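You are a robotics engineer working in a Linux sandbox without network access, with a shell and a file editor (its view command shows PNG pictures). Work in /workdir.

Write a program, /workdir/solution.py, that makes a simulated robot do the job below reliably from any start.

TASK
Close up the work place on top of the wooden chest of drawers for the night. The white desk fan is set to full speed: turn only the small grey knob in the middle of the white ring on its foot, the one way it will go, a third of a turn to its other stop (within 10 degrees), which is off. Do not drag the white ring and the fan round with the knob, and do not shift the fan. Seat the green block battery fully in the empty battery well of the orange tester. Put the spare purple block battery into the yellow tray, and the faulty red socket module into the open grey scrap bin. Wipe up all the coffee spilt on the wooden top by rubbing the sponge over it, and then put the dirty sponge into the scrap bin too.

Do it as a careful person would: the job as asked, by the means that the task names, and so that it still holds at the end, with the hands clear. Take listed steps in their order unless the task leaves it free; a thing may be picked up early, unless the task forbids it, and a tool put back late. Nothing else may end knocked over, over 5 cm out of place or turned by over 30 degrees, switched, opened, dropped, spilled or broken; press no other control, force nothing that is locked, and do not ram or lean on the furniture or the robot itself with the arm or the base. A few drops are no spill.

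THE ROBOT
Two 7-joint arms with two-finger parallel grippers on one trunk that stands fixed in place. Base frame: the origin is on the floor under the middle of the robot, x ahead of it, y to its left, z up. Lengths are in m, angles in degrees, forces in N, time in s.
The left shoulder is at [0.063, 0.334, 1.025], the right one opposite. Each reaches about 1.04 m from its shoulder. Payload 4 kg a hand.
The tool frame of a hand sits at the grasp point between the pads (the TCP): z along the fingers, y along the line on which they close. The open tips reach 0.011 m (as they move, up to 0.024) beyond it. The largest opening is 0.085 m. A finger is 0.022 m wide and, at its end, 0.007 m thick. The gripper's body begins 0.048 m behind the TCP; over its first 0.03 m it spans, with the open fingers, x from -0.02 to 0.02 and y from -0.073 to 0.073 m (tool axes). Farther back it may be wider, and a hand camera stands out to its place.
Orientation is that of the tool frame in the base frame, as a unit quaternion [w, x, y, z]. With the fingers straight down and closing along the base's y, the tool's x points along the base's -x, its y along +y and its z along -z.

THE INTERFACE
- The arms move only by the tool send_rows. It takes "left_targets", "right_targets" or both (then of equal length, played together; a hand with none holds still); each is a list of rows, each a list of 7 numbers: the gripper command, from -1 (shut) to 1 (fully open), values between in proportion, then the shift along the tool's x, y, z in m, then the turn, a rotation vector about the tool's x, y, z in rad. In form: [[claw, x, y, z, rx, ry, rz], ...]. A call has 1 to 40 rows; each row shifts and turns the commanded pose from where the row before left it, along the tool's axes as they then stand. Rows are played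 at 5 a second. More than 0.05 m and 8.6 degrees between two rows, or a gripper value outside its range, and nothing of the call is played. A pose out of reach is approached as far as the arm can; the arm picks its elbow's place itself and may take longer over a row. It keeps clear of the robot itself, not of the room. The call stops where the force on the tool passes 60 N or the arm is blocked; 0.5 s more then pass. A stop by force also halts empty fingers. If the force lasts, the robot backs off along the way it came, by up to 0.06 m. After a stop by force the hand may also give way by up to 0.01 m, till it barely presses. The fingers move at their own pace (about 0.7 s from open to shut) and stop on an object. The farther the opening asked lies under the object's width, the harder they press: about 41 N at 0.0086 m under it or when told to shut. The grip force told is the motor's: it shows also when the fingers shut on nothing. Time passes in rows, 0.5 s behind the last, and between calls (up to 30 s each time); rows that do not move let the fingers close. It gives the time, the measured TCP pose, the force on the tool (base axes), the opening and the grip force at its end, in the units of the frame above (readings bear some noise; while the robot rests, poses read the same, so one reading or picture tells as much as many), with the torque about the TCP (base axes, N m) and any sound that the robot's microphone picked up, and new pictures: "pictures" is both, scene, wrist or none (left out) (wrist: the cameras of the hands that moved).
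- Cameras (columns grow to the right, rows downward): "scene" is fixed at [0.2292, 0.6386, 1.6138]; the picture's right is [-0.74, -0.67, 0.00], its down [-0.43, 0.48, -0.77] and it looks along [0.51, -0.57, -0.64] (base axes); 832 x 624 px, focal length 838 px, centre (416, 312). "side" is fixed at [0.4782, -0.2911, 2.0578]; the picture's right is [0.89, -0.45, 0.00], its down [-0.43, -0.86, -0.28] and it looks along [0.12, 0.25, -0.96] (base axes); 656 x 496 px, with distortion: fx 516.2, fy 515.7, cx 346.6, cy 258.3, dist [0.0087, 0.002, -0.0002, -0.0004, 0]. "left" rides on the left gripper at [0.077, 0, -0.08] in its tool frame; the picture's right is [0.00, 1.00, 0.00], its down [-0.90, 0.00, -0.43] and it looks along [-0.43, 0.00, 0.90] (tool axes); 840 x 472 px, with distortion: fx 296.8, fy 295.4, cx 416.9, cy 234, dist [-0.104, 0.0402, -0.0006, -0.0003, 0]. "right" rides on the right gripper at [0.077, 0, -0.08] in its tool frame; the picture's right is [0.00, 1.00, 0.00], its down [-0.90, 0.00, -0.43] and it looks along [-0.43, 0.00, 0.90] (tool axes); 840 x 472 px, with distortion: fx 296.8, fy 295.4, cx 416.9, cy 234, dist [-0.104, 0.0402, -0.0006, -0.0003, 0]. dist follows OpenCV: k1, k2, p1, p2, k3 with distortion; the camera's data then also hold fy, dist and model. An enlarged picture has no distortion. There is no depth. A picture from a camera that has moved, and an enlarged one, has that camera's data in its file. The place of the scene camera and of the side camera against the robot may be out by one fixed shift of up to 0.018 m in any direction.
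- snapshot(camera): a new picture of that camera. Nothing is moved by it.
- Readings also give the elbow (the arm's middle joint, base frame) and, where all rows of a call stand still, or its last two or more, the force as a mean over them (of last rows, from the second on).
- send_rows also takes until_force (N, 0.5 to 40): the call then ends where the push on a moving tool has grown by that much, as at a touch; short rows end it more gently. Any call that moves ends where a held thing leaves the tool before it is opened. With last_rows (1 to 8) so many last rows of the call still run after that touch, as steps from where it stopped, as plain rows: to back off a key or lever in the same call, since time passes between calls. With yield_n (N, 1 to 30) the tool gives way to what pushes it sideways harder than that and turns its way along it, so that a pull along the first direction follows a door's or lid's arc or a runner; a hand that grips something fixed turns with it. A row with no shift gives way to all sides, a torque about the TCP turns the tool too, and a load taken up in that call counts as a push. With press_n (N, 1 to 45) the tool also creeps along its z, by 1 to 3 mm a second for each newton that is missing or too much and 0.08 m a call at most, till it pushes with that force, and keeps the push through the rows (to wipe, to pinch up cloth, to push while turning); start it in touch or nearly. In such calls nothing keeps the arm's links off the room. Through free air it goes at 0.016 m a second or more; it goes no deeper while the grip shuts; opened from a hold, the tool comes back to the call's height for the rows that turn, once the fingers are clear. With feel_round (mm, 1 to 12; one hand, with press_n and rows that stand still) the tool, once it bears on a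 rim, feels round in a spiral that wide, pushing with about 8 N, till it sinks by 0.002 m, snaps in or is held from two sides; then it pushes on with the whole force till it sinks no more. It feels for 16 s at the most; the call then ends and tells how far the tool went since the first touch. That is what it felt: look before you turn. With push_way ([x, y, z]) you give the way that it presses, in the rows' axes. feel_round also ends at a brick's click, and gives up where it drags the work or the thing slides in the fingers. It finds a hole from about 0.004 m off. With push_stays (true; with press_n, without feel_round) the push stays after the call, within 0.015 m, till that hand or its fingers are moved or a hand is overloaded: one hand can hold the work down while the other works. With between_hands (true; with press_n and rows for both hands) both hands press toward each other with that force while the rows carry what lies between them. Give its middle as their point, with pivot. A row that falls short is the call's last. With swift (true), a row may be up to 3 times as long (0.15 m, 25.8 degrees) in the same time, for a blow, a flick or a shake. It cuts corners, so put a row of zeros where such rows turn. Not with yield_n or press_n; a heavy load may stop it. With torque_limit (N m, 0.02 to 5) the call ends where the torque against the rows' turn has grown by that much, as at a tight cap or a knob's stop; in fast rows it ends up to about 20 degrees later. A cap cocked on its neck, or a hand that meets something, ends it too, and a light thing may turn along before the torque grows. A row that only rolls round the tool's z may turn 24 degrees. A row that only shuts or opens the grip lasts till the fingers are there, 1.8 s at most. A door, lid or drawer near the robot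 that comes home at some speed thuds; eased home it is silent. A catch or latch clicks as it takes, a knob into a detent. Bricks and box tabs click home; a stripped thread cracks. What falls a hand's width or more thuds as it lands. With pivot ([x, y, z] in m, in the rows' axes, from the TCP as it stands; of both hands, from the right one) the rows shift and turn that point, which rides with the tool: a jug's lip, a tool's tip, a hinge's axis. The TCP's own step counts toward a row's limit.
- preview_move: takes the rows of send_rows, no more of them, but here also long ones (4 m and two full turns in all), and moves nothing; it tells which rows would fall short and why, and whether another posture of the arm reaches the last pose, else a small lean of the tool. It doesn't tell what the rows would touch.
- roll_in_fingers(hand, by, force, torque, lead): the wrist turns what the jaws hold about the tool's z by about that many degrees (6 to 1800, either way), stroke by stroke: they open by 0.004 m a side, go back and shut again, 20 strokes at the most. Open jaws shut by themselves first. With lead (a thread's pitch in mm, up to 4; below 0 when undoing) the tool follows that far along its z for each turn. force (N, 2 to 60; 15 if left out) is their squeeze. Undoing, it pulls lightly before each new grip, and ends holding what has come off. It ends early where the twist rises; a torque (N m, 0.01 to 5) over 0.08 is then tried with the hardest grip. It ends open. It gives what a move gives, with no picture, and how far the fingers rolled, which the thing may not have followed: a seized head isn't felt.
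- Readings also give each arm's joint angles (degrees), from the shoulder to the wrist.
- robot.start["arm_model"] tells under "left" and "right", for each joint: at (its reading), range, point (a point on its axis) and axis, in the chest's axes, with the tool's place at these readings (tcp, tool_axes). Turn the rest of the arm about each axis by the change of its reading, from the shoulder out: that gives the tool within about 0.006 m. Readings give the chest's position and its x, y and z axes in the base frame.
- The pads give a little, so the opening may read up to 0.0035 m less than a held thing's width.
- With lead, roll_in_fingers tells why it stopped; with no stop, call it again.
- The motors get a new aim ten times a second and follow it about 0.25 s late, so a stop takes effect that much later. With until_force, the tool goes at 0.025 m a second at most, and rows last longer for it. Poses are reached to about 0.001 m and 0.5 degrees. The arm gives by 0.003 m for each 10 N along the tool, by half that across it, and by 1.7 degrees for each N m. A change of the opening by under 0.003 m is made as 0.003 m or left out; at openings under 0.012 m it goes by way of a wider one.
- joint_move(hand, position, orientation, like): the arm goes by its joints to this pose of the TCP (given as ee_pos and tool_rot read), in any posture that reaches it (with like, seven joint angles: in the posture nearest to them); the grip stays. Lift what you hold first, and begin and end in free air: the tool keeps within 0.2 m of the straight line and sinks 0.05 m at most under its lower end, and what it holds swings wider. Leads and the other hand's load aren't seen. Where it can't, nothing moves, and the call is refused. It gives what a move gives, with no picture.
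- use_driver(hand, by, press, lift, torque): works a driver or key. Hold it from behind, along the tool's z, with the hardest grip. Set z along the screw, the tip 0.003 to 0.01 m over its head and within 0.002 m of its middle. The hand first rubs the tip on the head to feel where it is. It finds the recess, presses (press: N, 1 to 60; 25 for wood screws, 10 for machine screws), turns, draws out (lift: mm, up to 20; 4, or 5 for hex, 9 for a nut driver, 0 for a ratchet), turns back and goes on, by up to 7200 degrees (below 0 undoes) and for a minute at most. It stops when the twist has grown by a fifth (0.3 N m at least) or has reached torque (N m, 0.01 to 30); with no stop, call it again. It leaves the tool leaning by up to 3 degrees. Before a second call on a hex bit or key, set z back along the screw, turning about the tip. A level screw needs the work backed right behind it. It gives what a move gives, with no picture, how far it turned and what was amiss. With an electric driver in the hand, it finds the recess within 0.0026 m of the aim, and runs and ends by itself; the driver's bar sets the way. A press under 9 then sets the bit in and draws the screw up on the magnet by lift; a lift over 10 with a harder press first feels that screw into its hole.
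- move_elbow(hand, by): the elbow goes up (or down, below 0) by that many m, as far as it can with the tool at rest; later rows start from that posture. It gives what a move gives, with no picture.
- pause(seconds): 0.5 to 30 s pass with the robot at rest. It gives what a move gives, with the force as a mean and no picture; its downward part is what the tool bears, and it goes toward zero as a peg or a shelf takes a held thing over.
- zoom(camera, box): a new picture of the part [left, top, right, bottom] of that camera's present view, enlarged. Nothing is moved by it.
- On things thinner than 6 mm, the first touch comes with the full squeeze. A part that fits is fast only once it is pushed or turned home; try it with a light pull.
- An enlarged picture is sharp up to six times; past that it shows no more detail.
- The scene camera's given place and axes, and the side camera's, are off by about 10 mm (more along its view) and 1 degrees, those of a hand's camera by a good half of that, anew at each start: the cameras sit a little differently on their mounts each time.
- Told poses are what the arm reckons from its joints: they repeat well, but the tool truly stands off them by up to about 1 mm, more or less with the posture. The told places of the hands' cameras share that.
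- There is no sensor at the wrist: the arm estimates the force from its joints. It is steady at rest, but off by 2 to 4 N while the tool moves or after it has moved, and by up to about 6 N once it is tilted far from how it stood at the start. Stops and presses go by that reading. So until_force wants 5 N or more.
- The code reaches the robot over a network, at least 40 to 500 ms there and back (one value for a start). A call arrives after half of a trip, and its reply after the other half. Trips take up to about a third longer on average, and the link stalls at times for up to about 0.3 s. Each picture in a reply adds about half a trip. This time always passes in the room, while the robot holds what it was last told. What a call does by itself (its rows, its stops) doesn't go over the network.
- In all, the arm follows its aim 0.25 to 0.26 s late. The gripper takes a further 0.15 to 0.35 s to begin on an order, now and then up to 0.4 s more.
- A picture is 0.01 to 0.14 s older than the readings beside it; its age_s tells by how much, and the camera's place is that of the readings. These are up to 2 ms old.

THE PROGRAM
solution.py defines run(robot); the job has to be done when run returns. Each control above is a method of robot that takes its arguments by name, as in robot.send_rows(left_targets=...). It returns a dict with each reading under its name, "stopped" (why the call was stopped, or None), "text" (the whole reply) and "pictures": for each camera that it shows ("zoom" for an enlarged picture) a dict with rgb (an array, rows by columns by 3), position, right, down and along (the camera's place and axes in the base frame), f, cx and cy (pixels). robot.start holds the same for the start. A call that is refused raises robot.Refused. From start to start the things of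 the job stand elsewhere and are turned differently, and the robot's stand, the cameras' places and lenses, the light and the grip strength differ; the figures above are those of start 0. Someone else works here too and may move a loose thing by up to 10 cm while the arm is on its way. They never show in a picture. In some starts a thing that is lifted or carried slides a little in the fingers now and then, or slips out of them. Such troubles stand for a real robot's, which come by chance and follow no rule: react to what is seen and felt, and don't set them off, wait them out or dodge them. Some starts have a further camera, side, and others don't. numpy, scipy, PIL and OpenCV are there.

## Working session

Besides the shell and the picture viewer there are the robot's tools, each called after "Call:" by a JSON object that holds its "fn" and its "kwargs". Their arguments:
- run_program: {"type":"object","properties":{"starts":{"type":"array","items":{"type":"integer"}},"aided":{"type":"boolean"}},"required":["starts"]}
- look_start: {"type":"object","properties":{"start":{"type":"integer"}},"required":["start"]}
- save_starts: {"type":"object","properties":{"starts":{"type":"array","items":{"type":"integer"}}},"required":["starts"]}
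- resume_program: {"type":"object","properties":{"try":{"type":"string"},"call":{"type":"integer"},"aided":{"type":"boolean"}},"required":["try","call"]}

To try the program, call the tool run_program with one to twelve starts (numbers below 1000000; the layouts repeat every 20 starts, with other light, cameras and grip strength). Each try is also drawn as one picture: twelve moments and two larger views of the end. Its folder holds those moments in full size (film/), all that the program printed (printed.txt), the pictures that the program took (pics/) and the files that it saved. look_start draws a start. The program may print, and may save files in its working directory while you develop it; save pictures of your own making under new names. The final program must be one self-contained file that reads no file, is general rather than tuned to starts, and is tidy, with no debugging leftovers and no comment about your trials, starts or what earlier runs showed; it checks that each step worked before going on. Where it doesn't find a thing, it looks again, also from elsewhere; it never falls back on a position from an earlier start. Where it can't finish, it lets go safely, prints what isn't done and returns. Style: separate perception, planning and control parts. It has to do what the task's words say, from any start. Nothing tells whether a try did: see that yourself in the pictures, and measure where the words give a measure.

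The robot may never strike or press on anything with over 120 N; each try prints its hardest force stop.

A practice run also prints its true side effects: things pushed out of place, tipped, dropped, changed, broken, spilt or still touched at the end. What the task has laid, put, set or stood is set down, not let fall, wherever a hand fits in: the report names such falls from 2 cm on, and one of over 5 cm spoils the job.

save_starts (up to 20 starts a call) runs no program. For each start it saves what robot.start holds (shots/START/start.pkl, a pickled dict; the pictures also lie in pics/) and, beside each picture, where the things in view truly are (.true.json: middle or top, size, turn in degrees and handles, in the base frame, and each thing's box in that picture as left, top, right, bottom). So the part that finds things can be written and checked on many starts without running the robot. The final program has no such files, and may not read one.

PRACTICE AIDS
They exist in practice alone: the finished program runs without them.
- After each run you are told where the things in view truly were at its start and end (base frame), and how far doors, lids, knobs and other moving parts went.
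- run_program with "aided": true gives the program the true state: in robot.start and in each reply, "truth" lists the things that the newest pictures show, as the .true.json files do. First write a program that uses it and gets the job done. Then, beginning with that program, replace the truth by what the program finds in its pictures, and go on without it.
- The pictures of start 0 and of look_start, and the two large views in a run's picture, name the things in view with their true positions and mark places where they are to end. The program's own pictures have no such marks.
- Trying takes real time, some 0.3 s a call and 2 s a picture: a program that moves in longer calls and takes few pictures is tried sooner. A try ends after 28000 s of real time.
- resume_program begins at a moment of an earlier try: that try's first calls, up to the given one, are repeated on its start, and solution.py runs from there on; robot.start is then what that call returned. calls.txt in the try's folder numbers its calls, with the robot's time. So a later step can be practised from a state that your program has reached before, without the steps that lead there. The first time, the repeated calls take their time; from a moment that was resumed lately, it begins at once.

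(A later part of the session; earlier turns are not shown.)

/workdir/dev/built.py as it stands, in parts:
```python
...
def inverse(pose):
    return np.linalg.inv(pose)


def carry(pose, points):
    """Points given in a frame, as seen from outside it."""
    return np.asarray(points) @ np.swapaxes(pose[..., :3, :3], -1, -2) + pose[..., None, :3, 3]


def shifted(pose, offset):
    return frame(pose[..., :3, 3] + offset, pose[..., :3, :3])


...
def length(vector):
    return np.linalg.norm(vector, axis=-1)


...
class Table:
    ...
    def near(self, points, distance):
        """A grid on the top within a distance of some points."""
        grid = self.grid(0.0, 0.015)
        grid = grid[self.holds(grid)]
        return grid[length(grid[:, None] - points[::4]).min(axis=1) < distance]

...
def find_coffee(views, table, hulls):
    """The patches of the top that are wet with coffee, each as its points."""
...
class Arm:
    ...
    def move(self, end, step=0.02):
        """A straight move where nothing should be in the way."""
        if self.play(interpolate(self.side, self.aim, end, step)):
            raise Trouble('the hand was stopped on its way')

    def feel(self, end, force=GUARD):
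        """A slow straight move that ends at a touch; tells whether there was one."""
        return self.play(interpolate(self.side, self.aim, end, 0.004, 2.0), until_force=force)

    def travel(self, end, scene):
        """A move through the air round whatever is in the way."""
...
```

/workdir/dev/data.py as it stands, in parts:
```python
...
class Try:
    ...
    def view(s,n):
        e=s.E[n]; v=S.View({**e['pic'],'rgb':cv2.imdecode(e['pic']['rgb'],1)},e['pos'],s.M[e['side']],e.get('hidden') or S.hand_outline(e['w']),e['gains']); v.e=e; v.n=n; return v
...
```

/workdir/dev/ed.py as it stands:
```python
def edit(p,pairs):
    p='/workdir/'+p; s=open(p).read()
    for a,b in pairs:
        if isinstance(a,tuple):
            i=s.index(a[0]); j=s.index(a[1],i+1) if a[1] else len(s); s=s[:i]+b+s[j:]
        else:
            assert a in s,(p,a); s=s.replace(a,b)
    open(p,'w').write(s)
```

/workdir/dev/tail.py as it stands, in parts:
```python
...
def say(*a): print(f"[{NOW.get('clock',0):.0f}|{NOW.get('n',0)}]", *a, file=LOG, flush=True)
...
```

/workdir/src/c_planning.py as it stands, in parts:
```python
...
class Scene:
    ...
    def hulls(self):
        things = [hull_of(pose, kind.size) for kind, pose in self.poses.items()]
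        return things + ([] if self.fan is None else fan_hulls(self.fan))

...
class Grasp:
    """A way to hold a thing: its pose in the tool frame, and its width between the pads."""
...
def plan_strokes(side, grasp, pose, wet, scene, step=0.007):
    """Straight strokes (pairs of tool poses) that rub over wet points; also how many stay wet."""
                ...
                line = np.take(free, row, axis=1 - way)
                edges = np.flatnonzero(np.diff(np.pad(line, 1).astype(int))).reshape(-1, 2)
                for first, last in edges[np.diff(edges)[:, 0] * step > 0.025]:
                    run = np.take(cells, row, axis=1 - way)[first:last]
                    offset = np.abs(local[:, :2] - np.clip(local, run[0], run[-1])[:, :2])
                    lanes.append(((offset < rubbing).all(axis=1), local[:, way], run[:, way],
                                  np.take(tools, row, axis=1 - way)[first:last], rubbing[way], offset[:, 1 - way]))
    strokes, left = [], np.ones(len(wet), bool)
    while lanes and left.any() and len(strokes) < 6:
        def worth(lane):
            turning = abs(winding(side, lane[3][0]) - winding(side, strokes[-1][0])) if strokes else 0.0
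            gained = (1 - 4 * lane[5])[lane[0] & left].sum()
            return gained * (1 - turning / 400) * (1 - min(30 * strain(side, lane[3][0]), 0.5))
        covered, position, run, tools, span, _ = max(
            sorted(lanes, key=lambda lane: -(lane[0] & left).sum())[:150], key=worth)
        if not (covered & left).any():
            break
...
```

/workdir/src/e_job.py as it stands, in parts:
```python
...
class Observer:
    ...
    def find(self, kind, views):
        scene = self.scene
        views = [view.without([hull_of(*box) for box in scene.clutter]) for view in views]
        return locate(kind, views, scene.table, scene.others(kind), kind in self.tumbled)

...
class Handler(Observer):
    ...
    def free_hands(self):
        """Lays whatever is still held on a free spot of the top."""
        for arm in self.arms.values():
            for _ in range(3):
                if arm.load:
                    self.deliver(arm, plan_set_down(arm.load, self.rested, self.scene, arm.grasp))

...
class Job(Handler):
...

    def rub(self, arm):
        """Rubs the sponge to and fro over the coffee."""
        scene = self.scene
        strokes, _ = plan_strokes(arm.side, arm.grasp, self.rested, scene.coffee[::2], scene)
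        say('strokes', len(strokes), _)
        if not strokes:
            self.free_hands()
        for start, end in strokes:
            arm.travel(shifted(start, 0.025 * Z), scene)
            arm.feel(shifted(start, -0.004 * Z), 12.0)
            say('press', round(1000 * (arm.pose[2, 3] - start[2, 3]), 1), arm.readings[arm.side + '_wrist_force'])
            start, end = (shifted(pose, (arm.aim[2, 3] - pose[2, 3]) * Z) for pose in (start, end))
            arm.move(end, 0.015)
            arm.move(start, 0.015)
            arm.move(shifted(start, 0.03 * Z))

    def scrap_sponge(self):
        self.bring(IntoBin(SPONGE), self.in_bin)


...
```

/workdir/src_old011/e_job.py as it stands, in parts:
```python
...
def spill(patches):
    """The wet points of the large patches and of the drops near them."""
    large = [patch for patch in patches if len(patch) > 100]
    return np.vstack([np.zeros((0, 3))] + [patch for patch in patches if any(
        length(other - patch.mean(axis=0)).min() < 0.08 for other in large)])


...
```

View /workdir/view/m.png

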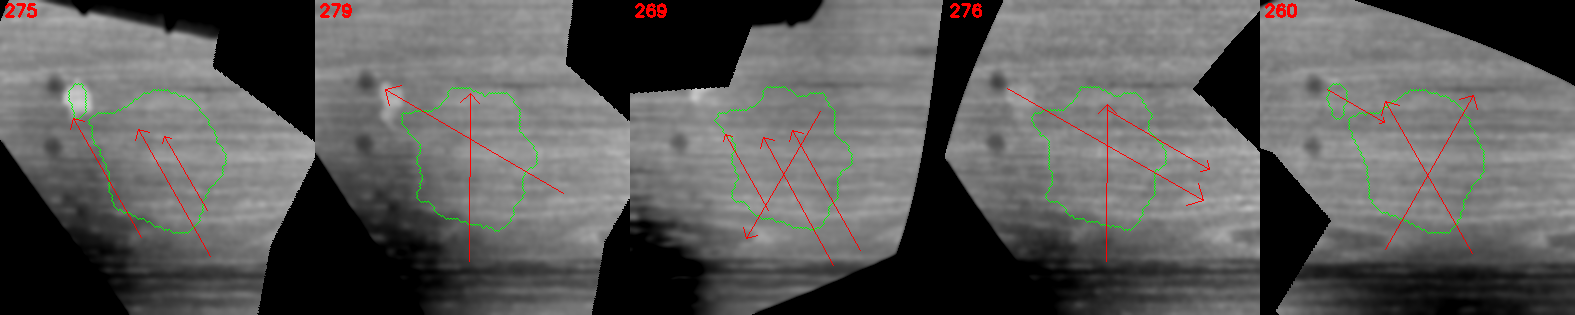

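```bash
cd /workdir/dev; python3 - <<'E'
from ed import edit
edit('src/e_job.py',[
(("    def rub(self, arm):","    def scrap_sponge("),'''    def rub(self, arm):
        """Rubs the sponge to and fro over the coffee and over a margin, where a film may be too thin to see."""
        scene = self.scene
        wet = np.vstack([scene.coffee[::4], scene.table.near(scene.coffee, 0.025)])
        strokes = plan_strokes(arm.side, arm.grasp, self.rested, wet, scene)[0]
        say('strokes', len(strokes))
        if not strokes:
            self.free_hands()
        for start, end in strokes:
            arm.travel(shifted(start, 0.025 * Z), scene)
            arm.feel(shifted(start, -0.004 * Z), 12.0)
            say('press', round(1000 * (arm.pose[2, 3] - start[2, 3]), 1), arm.readings[arm.side + '_wrist_force'])
            start, end = (shifted(pose, (arm.aim[2, 3] - pose[2, 3]) * Z) for pose in (start, end))
            for pose in (end, start) * 2:
                arm.move(pose, 0.015)
            arm.move(shifted(start, 0.03 * Z))

'''),
])
edit('src/c_planning.py',[("len(strokes) < 6:","len(strokes) < 8:")])
E
cat > t42.py <<'E'
from data import *
for d in sorted(glob.glob('/workdir/runs/04[01]_*')):
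    T=Try(d.split('/')[-1]); ns=sorted(T.E); first=[n for n in ns if T.E[n]['poses']][0]; sc=T.scene(first)
    V=[T.view(n) for n in ns if n<first][:8]; cof=S.spill(S.find_coffee(V,T.table,sc.hulls()))
    n=[n for n in T.find('explore')][-1]; e=T.E[n]; sc=T.scene(n)
    rested=[T.E[k]['poses']['sponge'] for k in ns if k<n and T.E[k]['poses'] and 'sponge' in T.E[k]['poses']][-1]
    g=S.Grasp(e['held'],0.06,0,e['side']); halo=T.table.near(cof,0.025); wet=np.vstack([cof[::4],halo]); t0=time.time()
    st,left=S.plan_strokes(e['side'],g,rested,wet,sc)
    # rubbed distance per halo point (one pass)
    dist=np.zeros(len(halo))
    for a,b in st:
        P=np.linspace(a,b,60)@g.held; loc=S.carry(S.inverse(P),halo); dist+=(np.abs(loc[...,:2])<(0.043,0.025)).all(-1).mean(0)*S.length((a-b)[:3,3])
    print(T.name,len(wet),len(st),left,[int(S.length((a-b)[:3,3])*1000) for a,b in st],np.sort(dist*4000)[:5].round(),round(time.time()-t0,1))
E
python3 t42.py
```

```text
040_start260 503 4 0 [154, 140, 105, 35] [41. 56. 68. 70. 86.] 0.3
040_start261 499 4 17 [119, 195, 126, 13] [0. 0. 0. 0. 0.] 0.3
040_start262 467 4 0 [154, 168, 154, 28] [ 41.  62.  72.  92. 113.] 0.2
040_start263 494 4 0 [175, 147, 91, 63] [ 88. 166. 171. 173. 176.] 0.3
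040_start264 467 6 9 [126, 98, 182, 112, 98, 105] [0. 0. 0. 0. 0.] 0.4
040_start265 503 7 11 [182, 84, 105, 13, 126, 7, 7] [0. 0. 0. 0. 0.] 0.5
040_start266 470 3 0 [182, 154, 105] [ 70. 154. 185. 195. 195.] 0.2
040_start267 465 4 0 [196, 133, 195, 181] [195. 195. 195. 195. 195.] 0.3
040_start268 470 5 8 [126, 119, 126, 105, 84] [0. 0. 0. 0. 0.] 0.4
040_start269 472 8 3 [126, 119, 133, 84, 13, 13, 14, 7] [ 0.  0.  0. 31. 38.] 0.5
041_start270 473 3 0 [175, 154, 105] [ 70. 154. 166. 185. 195.] 0.2
041_start271 498 4 0 [154, 147, 91, 98] [53. 69. 72. 73. 88.] 0.3
041_start272 496 4 0 [161, 189, 84, 21] [ 31.  76. 123. 151. 176.] 0.2
041_start273 496 6 0 [154, 140, 84, 140, 35, 20] [ 71.  83.  90. 108. 131.] 0.4
041_start274 504 3 0 [175, 189, 105] [ 70. 154. 166. 189. 189.] 0.2
041_start275 499 8 7 [119, 140, 84, 21, 28, 28, 7, 14] [ 0.  0.  0.  0. 17.] 0.4
041_start276 471 3 0 [189, 154, 119] [182. 185. 190. 190. 195.] 0.2
041_start277 474 4 0 [147, 182, 154, 119] [ 59.  59.  59. 195. 195.] 0.3
041_start278 471 4 10 [119, 125, 105, 21] [ 0.  0.  0.  0. 84.] 0.3
041_start279 474 5 0 [161, 133, 182, 112, 7] [ 35.  37.  53.  80. 125.] 0.3
```

```bash
cd /workdir; ls; ls runs | tail -25; cat dev/make.sh; wc -l src/*.py
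```

```text
dev
log.txt
pics
runs
shots
solution.py
src
src_old011
start0
view
038_start256
039_start242
039_start247
039_start249
039_start253
040_start260
040_start261
040_start262
040_start263
040_start264
040_start265
040_start266
040_start267
040_start268
040_start269
041_start270
041_start271
041_start272
041_start273
041_start274
041_start275
041_start276
041_start277
041_start278
041_start279
#!/bin/bash
cd /workdir
if [ "$1" = final ]; then cat src/*.py | grep -v '^\s*say(' > solution.py; else cat src/*.py dev/tail.py $1 > solution.py; fi
python3 -c "import ast;ast.parse(open('solution.py').read())" && python3 -m pyflakes solution.py 2>/dev/null; wc -l solution.py
   176 src/a_geometry.py
   294 src/b1_views.py
   531 src/b2_things.py
   705 src/c_planning.py
   195 src/d_control.py
   609 src/e_job.py
  2510 total
```

```bash
cd /workdir; cat src/e_job.py
```

```text
# ======================================================================================
# The job
# ======================================================================================

LOOKOUTS = {'left': [tool_pose((0.56, 0.12, 1.14), 180, 30), tool_pose((0.62, 0.12, 1.06), 80, 10),
                     tool_pose((0.76, 0.16, 1.14), 180, 42), tool_pose((0.66, 0.22, 1.06), 265, 22)],
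            'right': [tool_pose((0.56, -0.12, 1.14), 180, 30), tool_pose((0.62, -0.02, 1.04), 100, 10),
                      tool_pose((0.66, -0.10, 1.04), 265, 20), tool_pose((0.53, -0.33, 1.02), 215, 20)]}
ATTEMPTS = 8
KNOB_TRAVEL = 120.0


class Observer:
    """Moves the hand cameras about and keeps the scene up to date."""

    def __init__(self, robot):
        readings = dict(robot.start)
        self.arms = {side: Arm(robot, side, readings) for side in SIDES}
        self.scene, self.tumbled, self.stowed, self.last_seen = None, set(), set(), {}

    def parked(self, arm):
        return not differ(arm.aim, PARK[arm.side], 0.01, 5.0)

    def park(self, arm):
        if self.parked(arm):
            return
        if self.scene:
            arm.travel(PARK[arm.side], self.scene)
        else:
            arm.follow([PARK[arm.side]])

    def use(self, side):
        """Parks the other arm and gives this one."""
        for arm in self.arms.values():
            if arm.side != side:
                self.park(arm)
        return self.arms[side]

    def survey(self):
        """Calibrates the hand cameras and finds everything on the top."""
        views = []
        for arm in self.arms.values():
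            with suppress(arm.robot.Refused):
                if arm.aim[0, 3] < PARK[arm.side][0, 3]:
                    arm.unfold(PARK[arm.side])
            self.park(arm)
        for offset in ((0, 0, 0), (-0.02, 0.02, 0.0), (-0.02, 0.0, 0.02)):
            views = views[-8:]
            for side, lookouts in LOOKOUTS.items():
                arm = self.use(side)
                for lookout in lookouts:
                    arm.follow([shifted(lookout, offset)])
                    views.append(arm.look())
            scene = Scene(find_table(views, calibrate(views)))
            scene.fan = find_fan(views, scene.table)
            for kind in (BIN, TESTER, TRAY) + LOOSE:
                pose = locate(kind, views, scene.table, scene.poses)
                say('survey', kind.name, pose is not None and versus(kind, pose))
                if pose is not None:
                    scene.poses[kind] = pose
            if scene.fan is not None and BIN in scene.poses:
                scene.clutter = find_clutter(views, scene.table, scene.hulls())
                scene.coffee = spill(find_coffee(views, scene.table, scene.hulls()))
                if TRAY in scene.poses:
                    scene.tray_contents = find_tray_contents(views, scene.poses[TRAY])
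                self.scene = scene
                return
        raise Trouble('the fan and the scrap bin were not both found')

    def look_at(self, points, earlier=()):
        """A view of some points from a new place, by the laden hand or else the better placed one."""
        options = []
        for arm in [arm for arm in self.arms.values() if arm.load] or self.arms.values():
            beyond = self.scene.table.low[0] + 0.04 if arm.load else -np.inf
            option = vantage(arm.side, points, self.scene, arm.aim, arm.spheres(), arm.lens.past(arm.hidden()),
                             [view.eye for view in earlier], beyond)
            if option:
                options.append((option[0] + 0.006 * self.parked(arm), arm.side, option[1]))
        if not options:
            return None
        _, side, pose = min(options, key=lambda option: option[0])
        arm = self.use(side)
        arm.travel(pose, self.scene)
        return arm.look()

    def explore(self, points):
        """Views that together show some points of the top, as far as they lie open."""
        scene, views = self.scene, []
        points = points[clearance(frame(points), np.array([[0, 0, 0.01, 0.008]]), scene.solids(['table'])) > 0]
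        while len(points) and len(views) < 4:
            view = self.look_at(points, views)
            if view is None:
                break
            views.append(view)
            unseen = points[~view.without(scene.hulls()).shows(points)]
            say('explore', len(points), len(unseen))
            if len(unseen) == len(points):
                break
            points = unseen
        return views

    def find(self, kind, views):
        scene = self.scene
        views = [view.without([hull_of(*box) for box in scene.clutter]) for view in views]
        return locate(kind, views, scene.table, scene.others(kind), kind in self.tumbled)

    def search(self, kind):
        """Looks for a thing from several sides around where it was last, and then all over the top."""
        scene, table = self.scene, self.scene.table
        if kind in scene.poses:
            self.last_seen[kind] = scene.poses[kind][:3, 3] if kind is BIN else scene.poses.pop(kind)[:3, 3]
        places, views = ([self.last_seen[kind]] * 3 if kind in self.last_seen else []) + table.sections(), []
        while places and len(views) < 14:
            view = self.look_at(table.around(places.pop(0), 0.1, kind.size[2]), views)
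            if view is None:
                continue
            views.append(view)
            pose = self.find(kind, views)
            say('search', kind.name, len(views), pose is not None and versus(kind, pose))
            if pose is not None and len(closest(views, pose[:3, 3], 2)) == 2:
                scene.poses[kind] = pose
                if kind is TRAY and PURPLE in scene.poses:
                    scene.tray_contents = find_tray_contents(views, pose)
                return pose
            if pose is not None:
                places.insert(0, pose[:3, 3])
        raise Trouble(f'the {kind.name} was not found')

    def need(self, kind):
        """The pose of a thing, which is looked for if it is not known."""
        return self.scene.poses[kind] if kind in self.scene.poses else self.search(kind)

    def update(self, kind, view):
        """Finds a thing anew in a view that should show it; tells whether it does."""
        scene = self.scene
        pose = relocate(kind, [view], scene.table, scene.others(kind), scene.poses[kind])
        say('seen', kind.name, pose is not None and versus(kind, pose))
        if pose is not None:
            scene.poses[kind] = pose
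        return pose is not None

    def notice_changes(self, view, busy_with=None):
        """Notes other small things that a view shows at a new place on the top; tells whether there are any."""
        scene, changed = self.scene, False
        view = view.without([hull_of(scene.poses[kind], kind.size) for kind in (TESTER, TRAY) if kind in scene.poses])
        for kind in [kind for kind in LOOSE if kind in scene.poses and kind not in (*self.stowed, busy_with)]:
            pose = self.find(kind, [view])
            if (pose is not None and 0.02 < length((pose - scene.poses[kind])[:2, 3]) < 0.15
                    and length(pose[:3, 3] - view.tool[:3, 3]) < 0.2
                    and view.shows(hull_of(pose, kind.size)).mean() > 0.7):
                say('NOTICED', kind.name, delta(pose, scene.poses[kind]), versus(kind, pose))
                scene.poses[kind], changed = pose, True
        return changed

    def look_again(self):
        """Finds anew everything that may have been moved."""
        for kind in [kind for kind in self.scene.poses if kind not in (BIN, *self.stowed)]:
            with suppress(Trouble):
                self.search(kind)

    def glance(self):
        """A view by the hand that is at work, from where it stands."""
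        return min(self.arms.values(), key=self.parked).look()

    def seen_in_bin(self, kind):
        container, views = self.scene.poses[BIN], [self.glance()]
        floor = carry(container, level_grid(-0.045, 0.035, ((-0.035, 0.036), (-0.07, 0.071))).reshape(-1, 3))
        while not lies_in_bin(kind, views[-1], container):
            views.append(self.look_at(floor, views) if len(views) < 3 else None)
            if views[-1] is None:
                return False
        return True


class Handler(Observer):
    """Takes things and lays them down, checking each move."""

    def __init__(self, robot):
        super().__init__(robot)
        self.rested, self.close_up = None, None

    def holder(self, kind):
        return next((arm for arm in self.arms.values() if arm.load is kind), None)

    def take(self, goal, regrasp_cost):
        """Picks a thing up for a goal; gives the arm and the transfer."""
        kind, scene, strict = goal.kind, self.scene, True
        for _ in range(ATTEMPTS):
            pose = self.need(kind)
            transfer = plan_transfer(goal, pose, scene, regrasp_cost)
            say('plan', kind.name, describe(transfer))
            if transfer is None:
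                self.look_again()
                raise Trouble(f'no way was found to take the {kind.name}')
            arm, grasp = self.use(transfer.grasp.side), transfer.grasp
            if self.approach(arm, kind, grasp, strict) and self.pick(arm, kind, grasp.made(arm.pose, scene.poses[kind])):
                return arm, transfer
            say('MISSED', kind.name, arm.opening)
            arm.set_opening(grasp.width + grasp.room)
            arm.withdraw(scene.table)
            if not self.update(kind, arm.look()):
                self.search(kind)
            stayed = not moved(scene.poses[kind], pose, 0.006, 8.0)
            if stayed and not strict:
                scene.shunned.append(grasp.tool(pose))
            strict = not stayed
        raise Trouble(f'the {kind.name} could not be taken')

    def approach(self, arm, kind, grasp, strict):
        """Brings the open fingers round a thing, looking on the way; fails if it has been moved.

        If strict, it also fails where a picture does not show the thing well.
        """
        scene, planned = self.scene, self.scene.poses[kind]

        def still_there(view):
            return (self.update(kind, view) or not strict) and not differ(scene.poses[kind], planned, 0.006, 8.0)

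        arm.asked = min(grasp.width + grasp.room, FULL_OPENING)
        arm.travel(within_reach(arm.side, backed(grasp.tool(planned), HOVER)), scene)
        view = arm.look()
        if not still_there(view) or strict and self.notice_changes(view, kind):
            return False
        arm.move(backed(grasp.tool(scene.poses[kind]), 0.03))
        if not still_there(arm.look()) or arm.feel(grasp.tool(scene.poses[kind])):
            return False
        return still_there(arm.look()) and not differ(arm.pose, grasp.tool(scene.poses[kind]), 0.004, 6.0)

    def pick(self, arm, kind, grasp):
        """Closes the fingers and lifts what is between them; tells whether it is the thing."""
        if not arm.close_on(kind, grasp):
            return False
        self.rested = self.scene.poses.pop(kind)
        self.last_seen[kind] = self.rested[:3, 3]
        if kind is GREEN:
            self.close_up = self.look_at_load(arm), grasp.held
        arm.move(shifted(arm.aim, 0.012 * Z), 0.006)
        arm.move(within_reach(arm.side, shifted(arm.aim, 0.03 * lift_way(arm.aim))), 0.01)
        return True

    def check_hold(self, arm):
        """Notes how far the green battery has slid in the fingers."""
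        arm.grasp = replace(arm.grasp, held=find_held(GREEN, *self.close_up, self.look_at_load(arm)))
        say('held', true_held(arm))

    @staticmethod
    def look_at_load(arm):
        return arm.zoom(arm.look(), hull_of(arm.pose @ arm.grasp.held, arm.load.size))

    def fetch(self, goal):
        """Gets a thing into a hand so that it suits its goal; gives the arm and the transfer."""
        regrasp_cost = REGRASP_COST
        for _ in range(5):
            arm = self.holder(goal.kind)
            if arm:
                transfer = plan_transfer(goal, self.rested, self.scene, regrasp_cost, arm.grasp)
                transfer = transfer or plan_set_down(goal.kind, self.rested, self.scene, arm.grasp)
                say('plan on', describe(transfer))
            else:
                arm, transfer = self.take(goal, regrasp_cost)
            if transfer.goal is goal:
                return arm, transfer
            self.deliver(arm, transfer)
            if not arm.load:
                regrasp_cost += REGRASP_COST
        self.look_again()
        raise Trouble(f'no suitable grip on the {goal.kind.name} was found')

    def line_up(self, arm, transfer):
        """Looks at the goal from above; gives the transfer as it then fits, or None."""
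        scene, goal = self.scene, transfer.goal
        arm.travel(within_reach(arm.side, backed(transfer.release.entry, goal.stand_off)), scene)
        view = arm.look()
        changed = self.notice_changes(view)
        if goal.container is None:
            return None if changed else transfer
        planned = scene.poses[goal.container]
        if not self.update(goal.container, view):
            if moved(self.search(goal.container), planned, 0.012, 6.0):
                return None
        elif goal.container is TESTER:
            top = hull_of(scene.poses[TESTER], TESTER.size)[1::2]
            scene.poses[TESTER] = sharpen(TESTER, scene.poses[TESTER], [arm.zoom(view, top)])
            say('zoomed', versus(TESTER, scene.poses[TESTER]))
        if goal.container is TESTER:
            self.check_hold(arm)
        elif not changed and not moved(scene.poses[goal.container], planned, 0.004, 2.0):
            return transfer
        return next(iter(transfers(goal, [arm.grasp], self.rested, scene)), None)

    def deliver(self, arm, transfer):
        """Sets the thing in the hand down as planned, or keeps it if the way is not free."""
        transfer = self.line_up(arm, transfer)
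        if transfer is None:
            return
        scene, goal, release = self.scene, transfer.goal, transfer.release
        arm.travel(release.entry, scene)
        if goal.container is TESTER:
            arrived = self.enter_well(arm, transfer.place)
        else:
            arm.feel(release.pose)
            arrived = arm.pose[2, 3] - release.pose[2, 3] < goal.leeway(release)
        say('release', arrived, delta(arm.pose, release.pose), 'fall', round(release.fall * 1000), true_low(goal.kind))
        if arrived:
            arm.let_go(goal.room)
            scene.poses[goal.kind] = settled(goal.kind, transfer.place)
            if goal.kind is SPONGE:
                self.leave_sponge(arm, release.entry, transfer.place[:3, 3] + (0.016 - release.fall) * Z)
        else:
            scene.shunned.append(release.pose)
        arm.move(release.entry, 0.015)
        say('after', true_low(goal.kind))

    @staticmethod
    def leave_sponge(arm, entry, resting):
        """Rises from the sponge; if it hangs on a fingertip, the other finger strips it off low down."""
        def comes_along(end):
            arm.move(shifted(end, -0.015 * way), 0.015)
            before = arm.look()
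            arm.move(end, 0.015)
            return sponge_rides_along(before, arm.look(before.gains), resting)

        way = (entry - arm.pose)[:3, 3] / (entry - arm.pose)[2, 3]
        perch, opening = shifted(arm.pose, 0.033 * way), arm.asked
        for _ in range(ATTEMPTS):
            if not comes_along(perch) and not comes_along(entry):
                return
            say('CLINGS', true_low(SPONGE))
            arm.move(perch, 0.015)
            arm.set_opening(0.0)
            arm.set_opening(opening)
        raise Trouble('the sponge clings to a finger')

    def enter_well(self, arm, place):
        """Brings the battery into the mouth of the well; tells whether both its ends are in."""
        tester = self.scene.poses[TESTER]
        for sideways in (0.0, 0.002, -0.002, 0.0035, -0.0035):
            above, *way = way_into_well(tester @ WELL, place, sideways) @ inverse(arm.grasp.held)
            arm.feel(above)
            arm.settle(above, 0.0005)
            for pose in way:
                if arm.feel(pose):
                    break
            self.check_hold(arm)
            underside = np.sort(hull_of(arm.pose @ arm.grasp.held, GREEN.size)[:, 2])[:4]
            say('well', sideways, delta(arm.pose, way[-1]), (underside - tester[2, 3] - TESTER.size[2] / 2) * 1000)
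            if underside.max() < tester[2, 3] + TESTER.size[2] / 2 - 0.002:
                self.scene.poses[TESTER] = shifted(tester, (WELL_PUSH - 0.0015) * (tester @ WELL)[:3, 0])
                return True
            arm.move(shifted(arm.aim, 0.016 * Z), 0.006)
        return False

    def lost(self, kind):
        """Gets the hand clear after a slip and notes where to look for the thing."""
        for arm in self.arms.values():
            if not self.parked(arm):
                self.last_seen[kind] = (arm.pose @ arm.grasp.held)[:3, 3]
                arm.let_go(RELEASE_ROOM)
                arm.withdraw(self.scene.table)
        self.tumbled.add(kind)

    def bring(self, goal, arrived):
        """Brings a thing to its goal, and again until arrived(kind) finds it there."""
        for _ in range(ATTEMPTS):
            try:
                self.need(goal.container)
                if not self.holder(goal.kind) and arrived(goal.kind):
                    self.stowed.add(goal.kind)
                    return
                self.deliver(*self.fetch(goal))
            except Slipped:
                say('SLIP', goal.kind.name, true_low(goal.kind))
                self.lost(goal.kind)
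        raise Trouble(f'the {goal.kind.name} did not get into the {goal.container.name}')

    def regroup(self):
        """Frees the hands from what they touch, so that a step can be begun anew."""
        for arm in self.arms.values():
            if arm.gripping and not arm.load:
                arm.set_opening(arm.opening + 0.02)
            if self.scene:
                arm.withdraw(self.scene.table)

    def free_hands(self):
        """Lays whatever is still held on a free spot of the top."""
        for arm in self.arms.values():
            for _ in range(3):
                if arm.load:
                    self.deliver(arm, plan_set_down(arm.load, self.rested, self.scene, arm.grasp))

    def stand_clear(self):
        for arm in self.arms.values():
            self.park(arm)


class Job(Handler):
    """The steps of the task."""

    def __init__(self, robot):
        super().__init__(robot)
        self.full_speed = None

    # ---- The fan ----

    def switch_fan_off(self):
        scene = self.scene
        arm = self.use('right' if scene.fan[1, 3] < 0 else 'left')
        centre = scene.fan[:3, 3] + KNOB_HEIGHT * Z
        azimuth = heading(centre - SHOULDER[arm.side])
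        gate = tool_pose(centre - 0.16 * direction(azimuth) + 0.137 * Z, azimuth + 180, 25, azimuth)
        if length(arm.aim[:3, 3] - centre) > 0.12:
            arm.travel(gate, scene)
            arm.follow([at_knob(centre, azimuth, 0.08)])
        for attempt in range(ATTEMPTS):
            arm.sweep(round_knob(arm.aim, centre, azimuth + (0, -12, 12)[attempt % 3] * (attempt > 1), 0.08))
            arm.set_opening(FULL_OPENING)
            view = arm.zoom(arm.look(), centre + circle(0.03, 0.0))
            knob = fit_knob([view], centre)
            if knob is None:
                continue
            centre, fin = knob, fin_heading(view, knob)
            if self.full_speed is None:
                self.full_speed = fin
                error = wrap(fin + KNOB_TRAVEL - heading(scene.fan[:, 0]), 180.0)
                scene.fan = turned(shifted(scene.fan, centre - scene.fan[:3, 3] - KNOB_HEIGHT * Z), np.clip(error, -15, 15))
            left = KNOB_TRAVEL / 2 - wrap(fin - self.full_speed - KNOB_TRAVEL / 2, 180.0)
            say('knob', centre, fin, left, heading(scene.fan[:, 0]))
            if left < 6.0:
                arm.raise_elbow(0.02)
                arm.follow([gate])
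                return
            strokes = int(np.ceil(left / 65.0))
            for _ in range(strokes):
                self.turn_knob(arm, centre, (left - 3.0) / strokes)
        raise Trouble('the knob was not seen at its other stop')

    def turn_knob(self, arm, centre, angle):
        """Grips the knob from the side, above the white ring, and swings round its axis."""
        first = heading(self.scene.fan[:, 0]) - 30.0
        arm.set_opening(2 * KNOB_RADIUS + 0.023)
        arm.sweep(round_knob(arm.aim, centre, first, 0.05))
        arm.move(at_knob(centre, first), 0.01)
        arm.set_opening(2 * KNOB_RADIUS - 0.0025)
        if arm.gripping and abs(arm.opening - 2 * KNOB_RADIUS) < 0.005:
            arm.play(round_knob(arm.aim, centre, first + angle))
        arm.set_opening(2 * KNOB_RADIUS + 0.023)
        arm.move(backed(arm.aim, 0.05))

    # ---- The batteries and the module ----

    def seat_battery(self):
        self.bring(IntoWell(GREEN), self.seated)

    def seated(self, kind):
        """Presses on both ends of the battery; takes it out again if it stands proud."""
        scene = self.scene
        well = scene.poses[TESTER] @ WELL
        if length((self.need(kind) - well)[:2, 3]) > 0.012:
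            return False
        side, touches = plan_touches(carry(well, [(x, 0, kind.size[2] / 2) for x in (-0.016, 0.016)]), scene)
        arm = self.use(side)
        arm.withdraw(scene.table)
        arm.set_opening(0.0)
        heights = np.array([self.probe(arm, touch) for touch in touches])
        say('probe', heights * 1000, true_low(GREEN))
        arm.withdraw(scene.table)
        arm.set_opening(FULL_OPENING)
        scene.poses[kind] = well
        if np.abs(heights).max() < 0.003 and np.ptp(heights) < 0.002:
            return True
        if heights.max() < 0 or not self.pull_out(kind, well, heights):
            self.tumbled.add(kind)
            self.search(kind)
        return False

    def probe(self, arm, touch):
        """Presses down with the fingertips; gives how much too high they stop."""
        above = shifted(touch, 0.022 * Z)
        arm.travel(above, self.scene)
        arm.feel(shifted(touch, -0.008 * Z))
        height = arm.pose[2, 3] - touch[2, 3]
        arm.move(above, 0.008)
        return height

    def pull_out(self, kind, well, heights):
        """Takes a battery that sticks askew in the well by its raised end, and lays it down."""
        slope = np.degrees(np.arctan2(heights[0] - heights[1], 0.032))
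        end = well @ frame((-0.01 * np.sign(slope), 0.0, 0.008))
        grasps = [replace(grasp, room=0.009) for grasp in IntoWell(kind).grasps(end)]
        for grasp in ways_to_take(kind, end, grasps, replace(self.scene, poses=self.scene.others(TESTER)))[:1]:
            arm = self.use(grasp.side)
            arm.set_opening(grasp.width + grasp.room)
            arm.travel(shifted(grasp.tool(end), 0.025 * Z), self.scene)
            arm.feel(shifted(grasp.tool(end), -0.0015 * Z))
            if self.pick(arm, kind, replace(grasp, held=inverse(arm.pose) @ well @ frame(heights.mean() * Z, spin(Y, slope)))):
                self.free_hands()
                return True
            arm.set_opening(grasp.width + grasp.room)
            arm.withdraw(self.scene.table)
        return False

    def store_spare(self):
        self.bring(IntoTray(PURPLE), self.in_tray)

    def in_tray(self, kind):
        tray = self.scene.poses[TRAY]
        if within(tray, TRAY.size, self.need(kind)[None, :3, 3])[0] and not self.update(kind, self.glance()):
            self.search(kind)
        return within(tray, TRAY.size, hull_of(self.scene.poses[kind], kind.size)).all()

    def scrap_module(self):
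        self.bring(IntoBin(MODULE), self.in_bin)

    def in_bin(self, kind):
        def over_bin(place, margin=0.0):
            return within(poses[BIN], BIN.size, place[None], margin)[0]

        poses = self.scene.poses
        if kind in poses and over_bin(poses[kind][:3, 3]):
            self.last_seen[kind] = poses.pop(kind)[:3, 3]
        if kind not in poses and over_bin(self.last_seen.get(kind, poses[BIN][:3, 3]), 0.1) and self.seen_in_bin(kind):
            return True
        return over_bin(self.need(kind)[:3, 3])

    # ---- The coffee ----

    def wipe_up_coffee(self):
        scene, table = self.scene, self.scene.table
        for section in table.sections():
            if not len(scene.coffee):
                scene.coffee = spill(find_coffee(self.explore(table.around(section, 0.1)), table, scene.hulls()))
        if not len(scene.coffee):
            raise Trouble('no coffee was found')
        area = table.near(scene.coffee, 0.04)
        for _ in range(ATTEMPTS):
            try:
                self.rub(self.holder(SPONGE) or self.fetch(ForWiping(SPONGE))[0])
                views = self.explore(area)
            except Slipped:
                say('SLIP', 'sponge', true_low(SPONGE))
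                self.lost(SPONGE)
                continue
            if not views:
                raise Trouble('the wiped place could not be looked at')
            wet = [patch for patch in find_coffee(views, table, scene.hulls())
                   if length(area - patch.mean(axis=0)).min() < 0.015]
            say('coffee left', [(len(patch), patch.mean(axis=0).round(3)) for patch in wet])
            scene.coffee = np.vstack([np.zeros((0, 3))] + wet)
            if not wet:
                return
        raise Trouble('some coffee is left')

    def rub(self, arm):
        """Rubs the sponge to and fro over the coffee and over a margin, where a film may be too thin to see."""
        scene = self.scene
        wet = np.vstack([scene.coffee[::4], scene.table.near(scene.coffee, 0.025)])
        strokes = plan_strokes(arm.side, arm.grasp, self.rested, wet, scene)[0]
        say('strokes', len(strokes))
        if not strokes:
            self.free_hands()
        for start, end in strokes:
            arm.travel(shifted(start, 0.025 * Z), scene)
            arm.feel(shifted(start, -0.004 * Z), 12.0)
            say('press', round(1000 * (arm.pose[2, 3] - start[2, 3]), 1), arm.readings[arm.side + '_wrist_force'])
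            start, end = (shifted(pose, (arm.aim[2, 3] - pose[2, 3]) * Z) for pose in (start, end))
            for pose in (end, start) * 2:
                arm.move(pose, 0.015)
            arm.move(shifted(start, 0.03 * Z))

    def scrap_sponge(self):
        self.bring(IntoBin(SPONGE), self.in_bin)


def carry_out(robot, job, step):
    """Tries a step up to three times; gives what went wrong, or None."""
    fault = None
    for _ in range(3):
        try:
            if fault:
                job.regroup()
            step()
            return None
        except (Trouble, robot.Refused) as trouble:
            say('TROUBLE', trouble)
            fault = trouble
    return fault


def run(robot):
    job = Job(robot)
    steps = {'switch the fan off': job.switch_fan_off,
             'seat the green battery in the tester': job.seat_battery,
             'put the purple battery into the tray': job.store_spare,
             'put the red module into the scrap bin': job.scrap_module,
             'wipe up the coffee': job.wipe_up_coffee,
             'put the sponge into the scrap bin': job.scrap_sponge}
    blind = carry_out(robot, job, job.survey)
    for name, step in steps.items():
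        say('=====', name)
        fault = blind or carry_out(robot, job, step)
        if fault:
            print(f'Not done: {name} ({fault}).')
            carry_out(robot, job, job.regroup)
            carry_out(robot, job, job.free_hands)
    fault = carry_out(robot, job, job.stand_clear)
    if fault:
        print(f'Not done: take the hands away ({fault}).')
```

```bash
cd /workdir; dev/make.sh
```

```text
2580 solution.py
```

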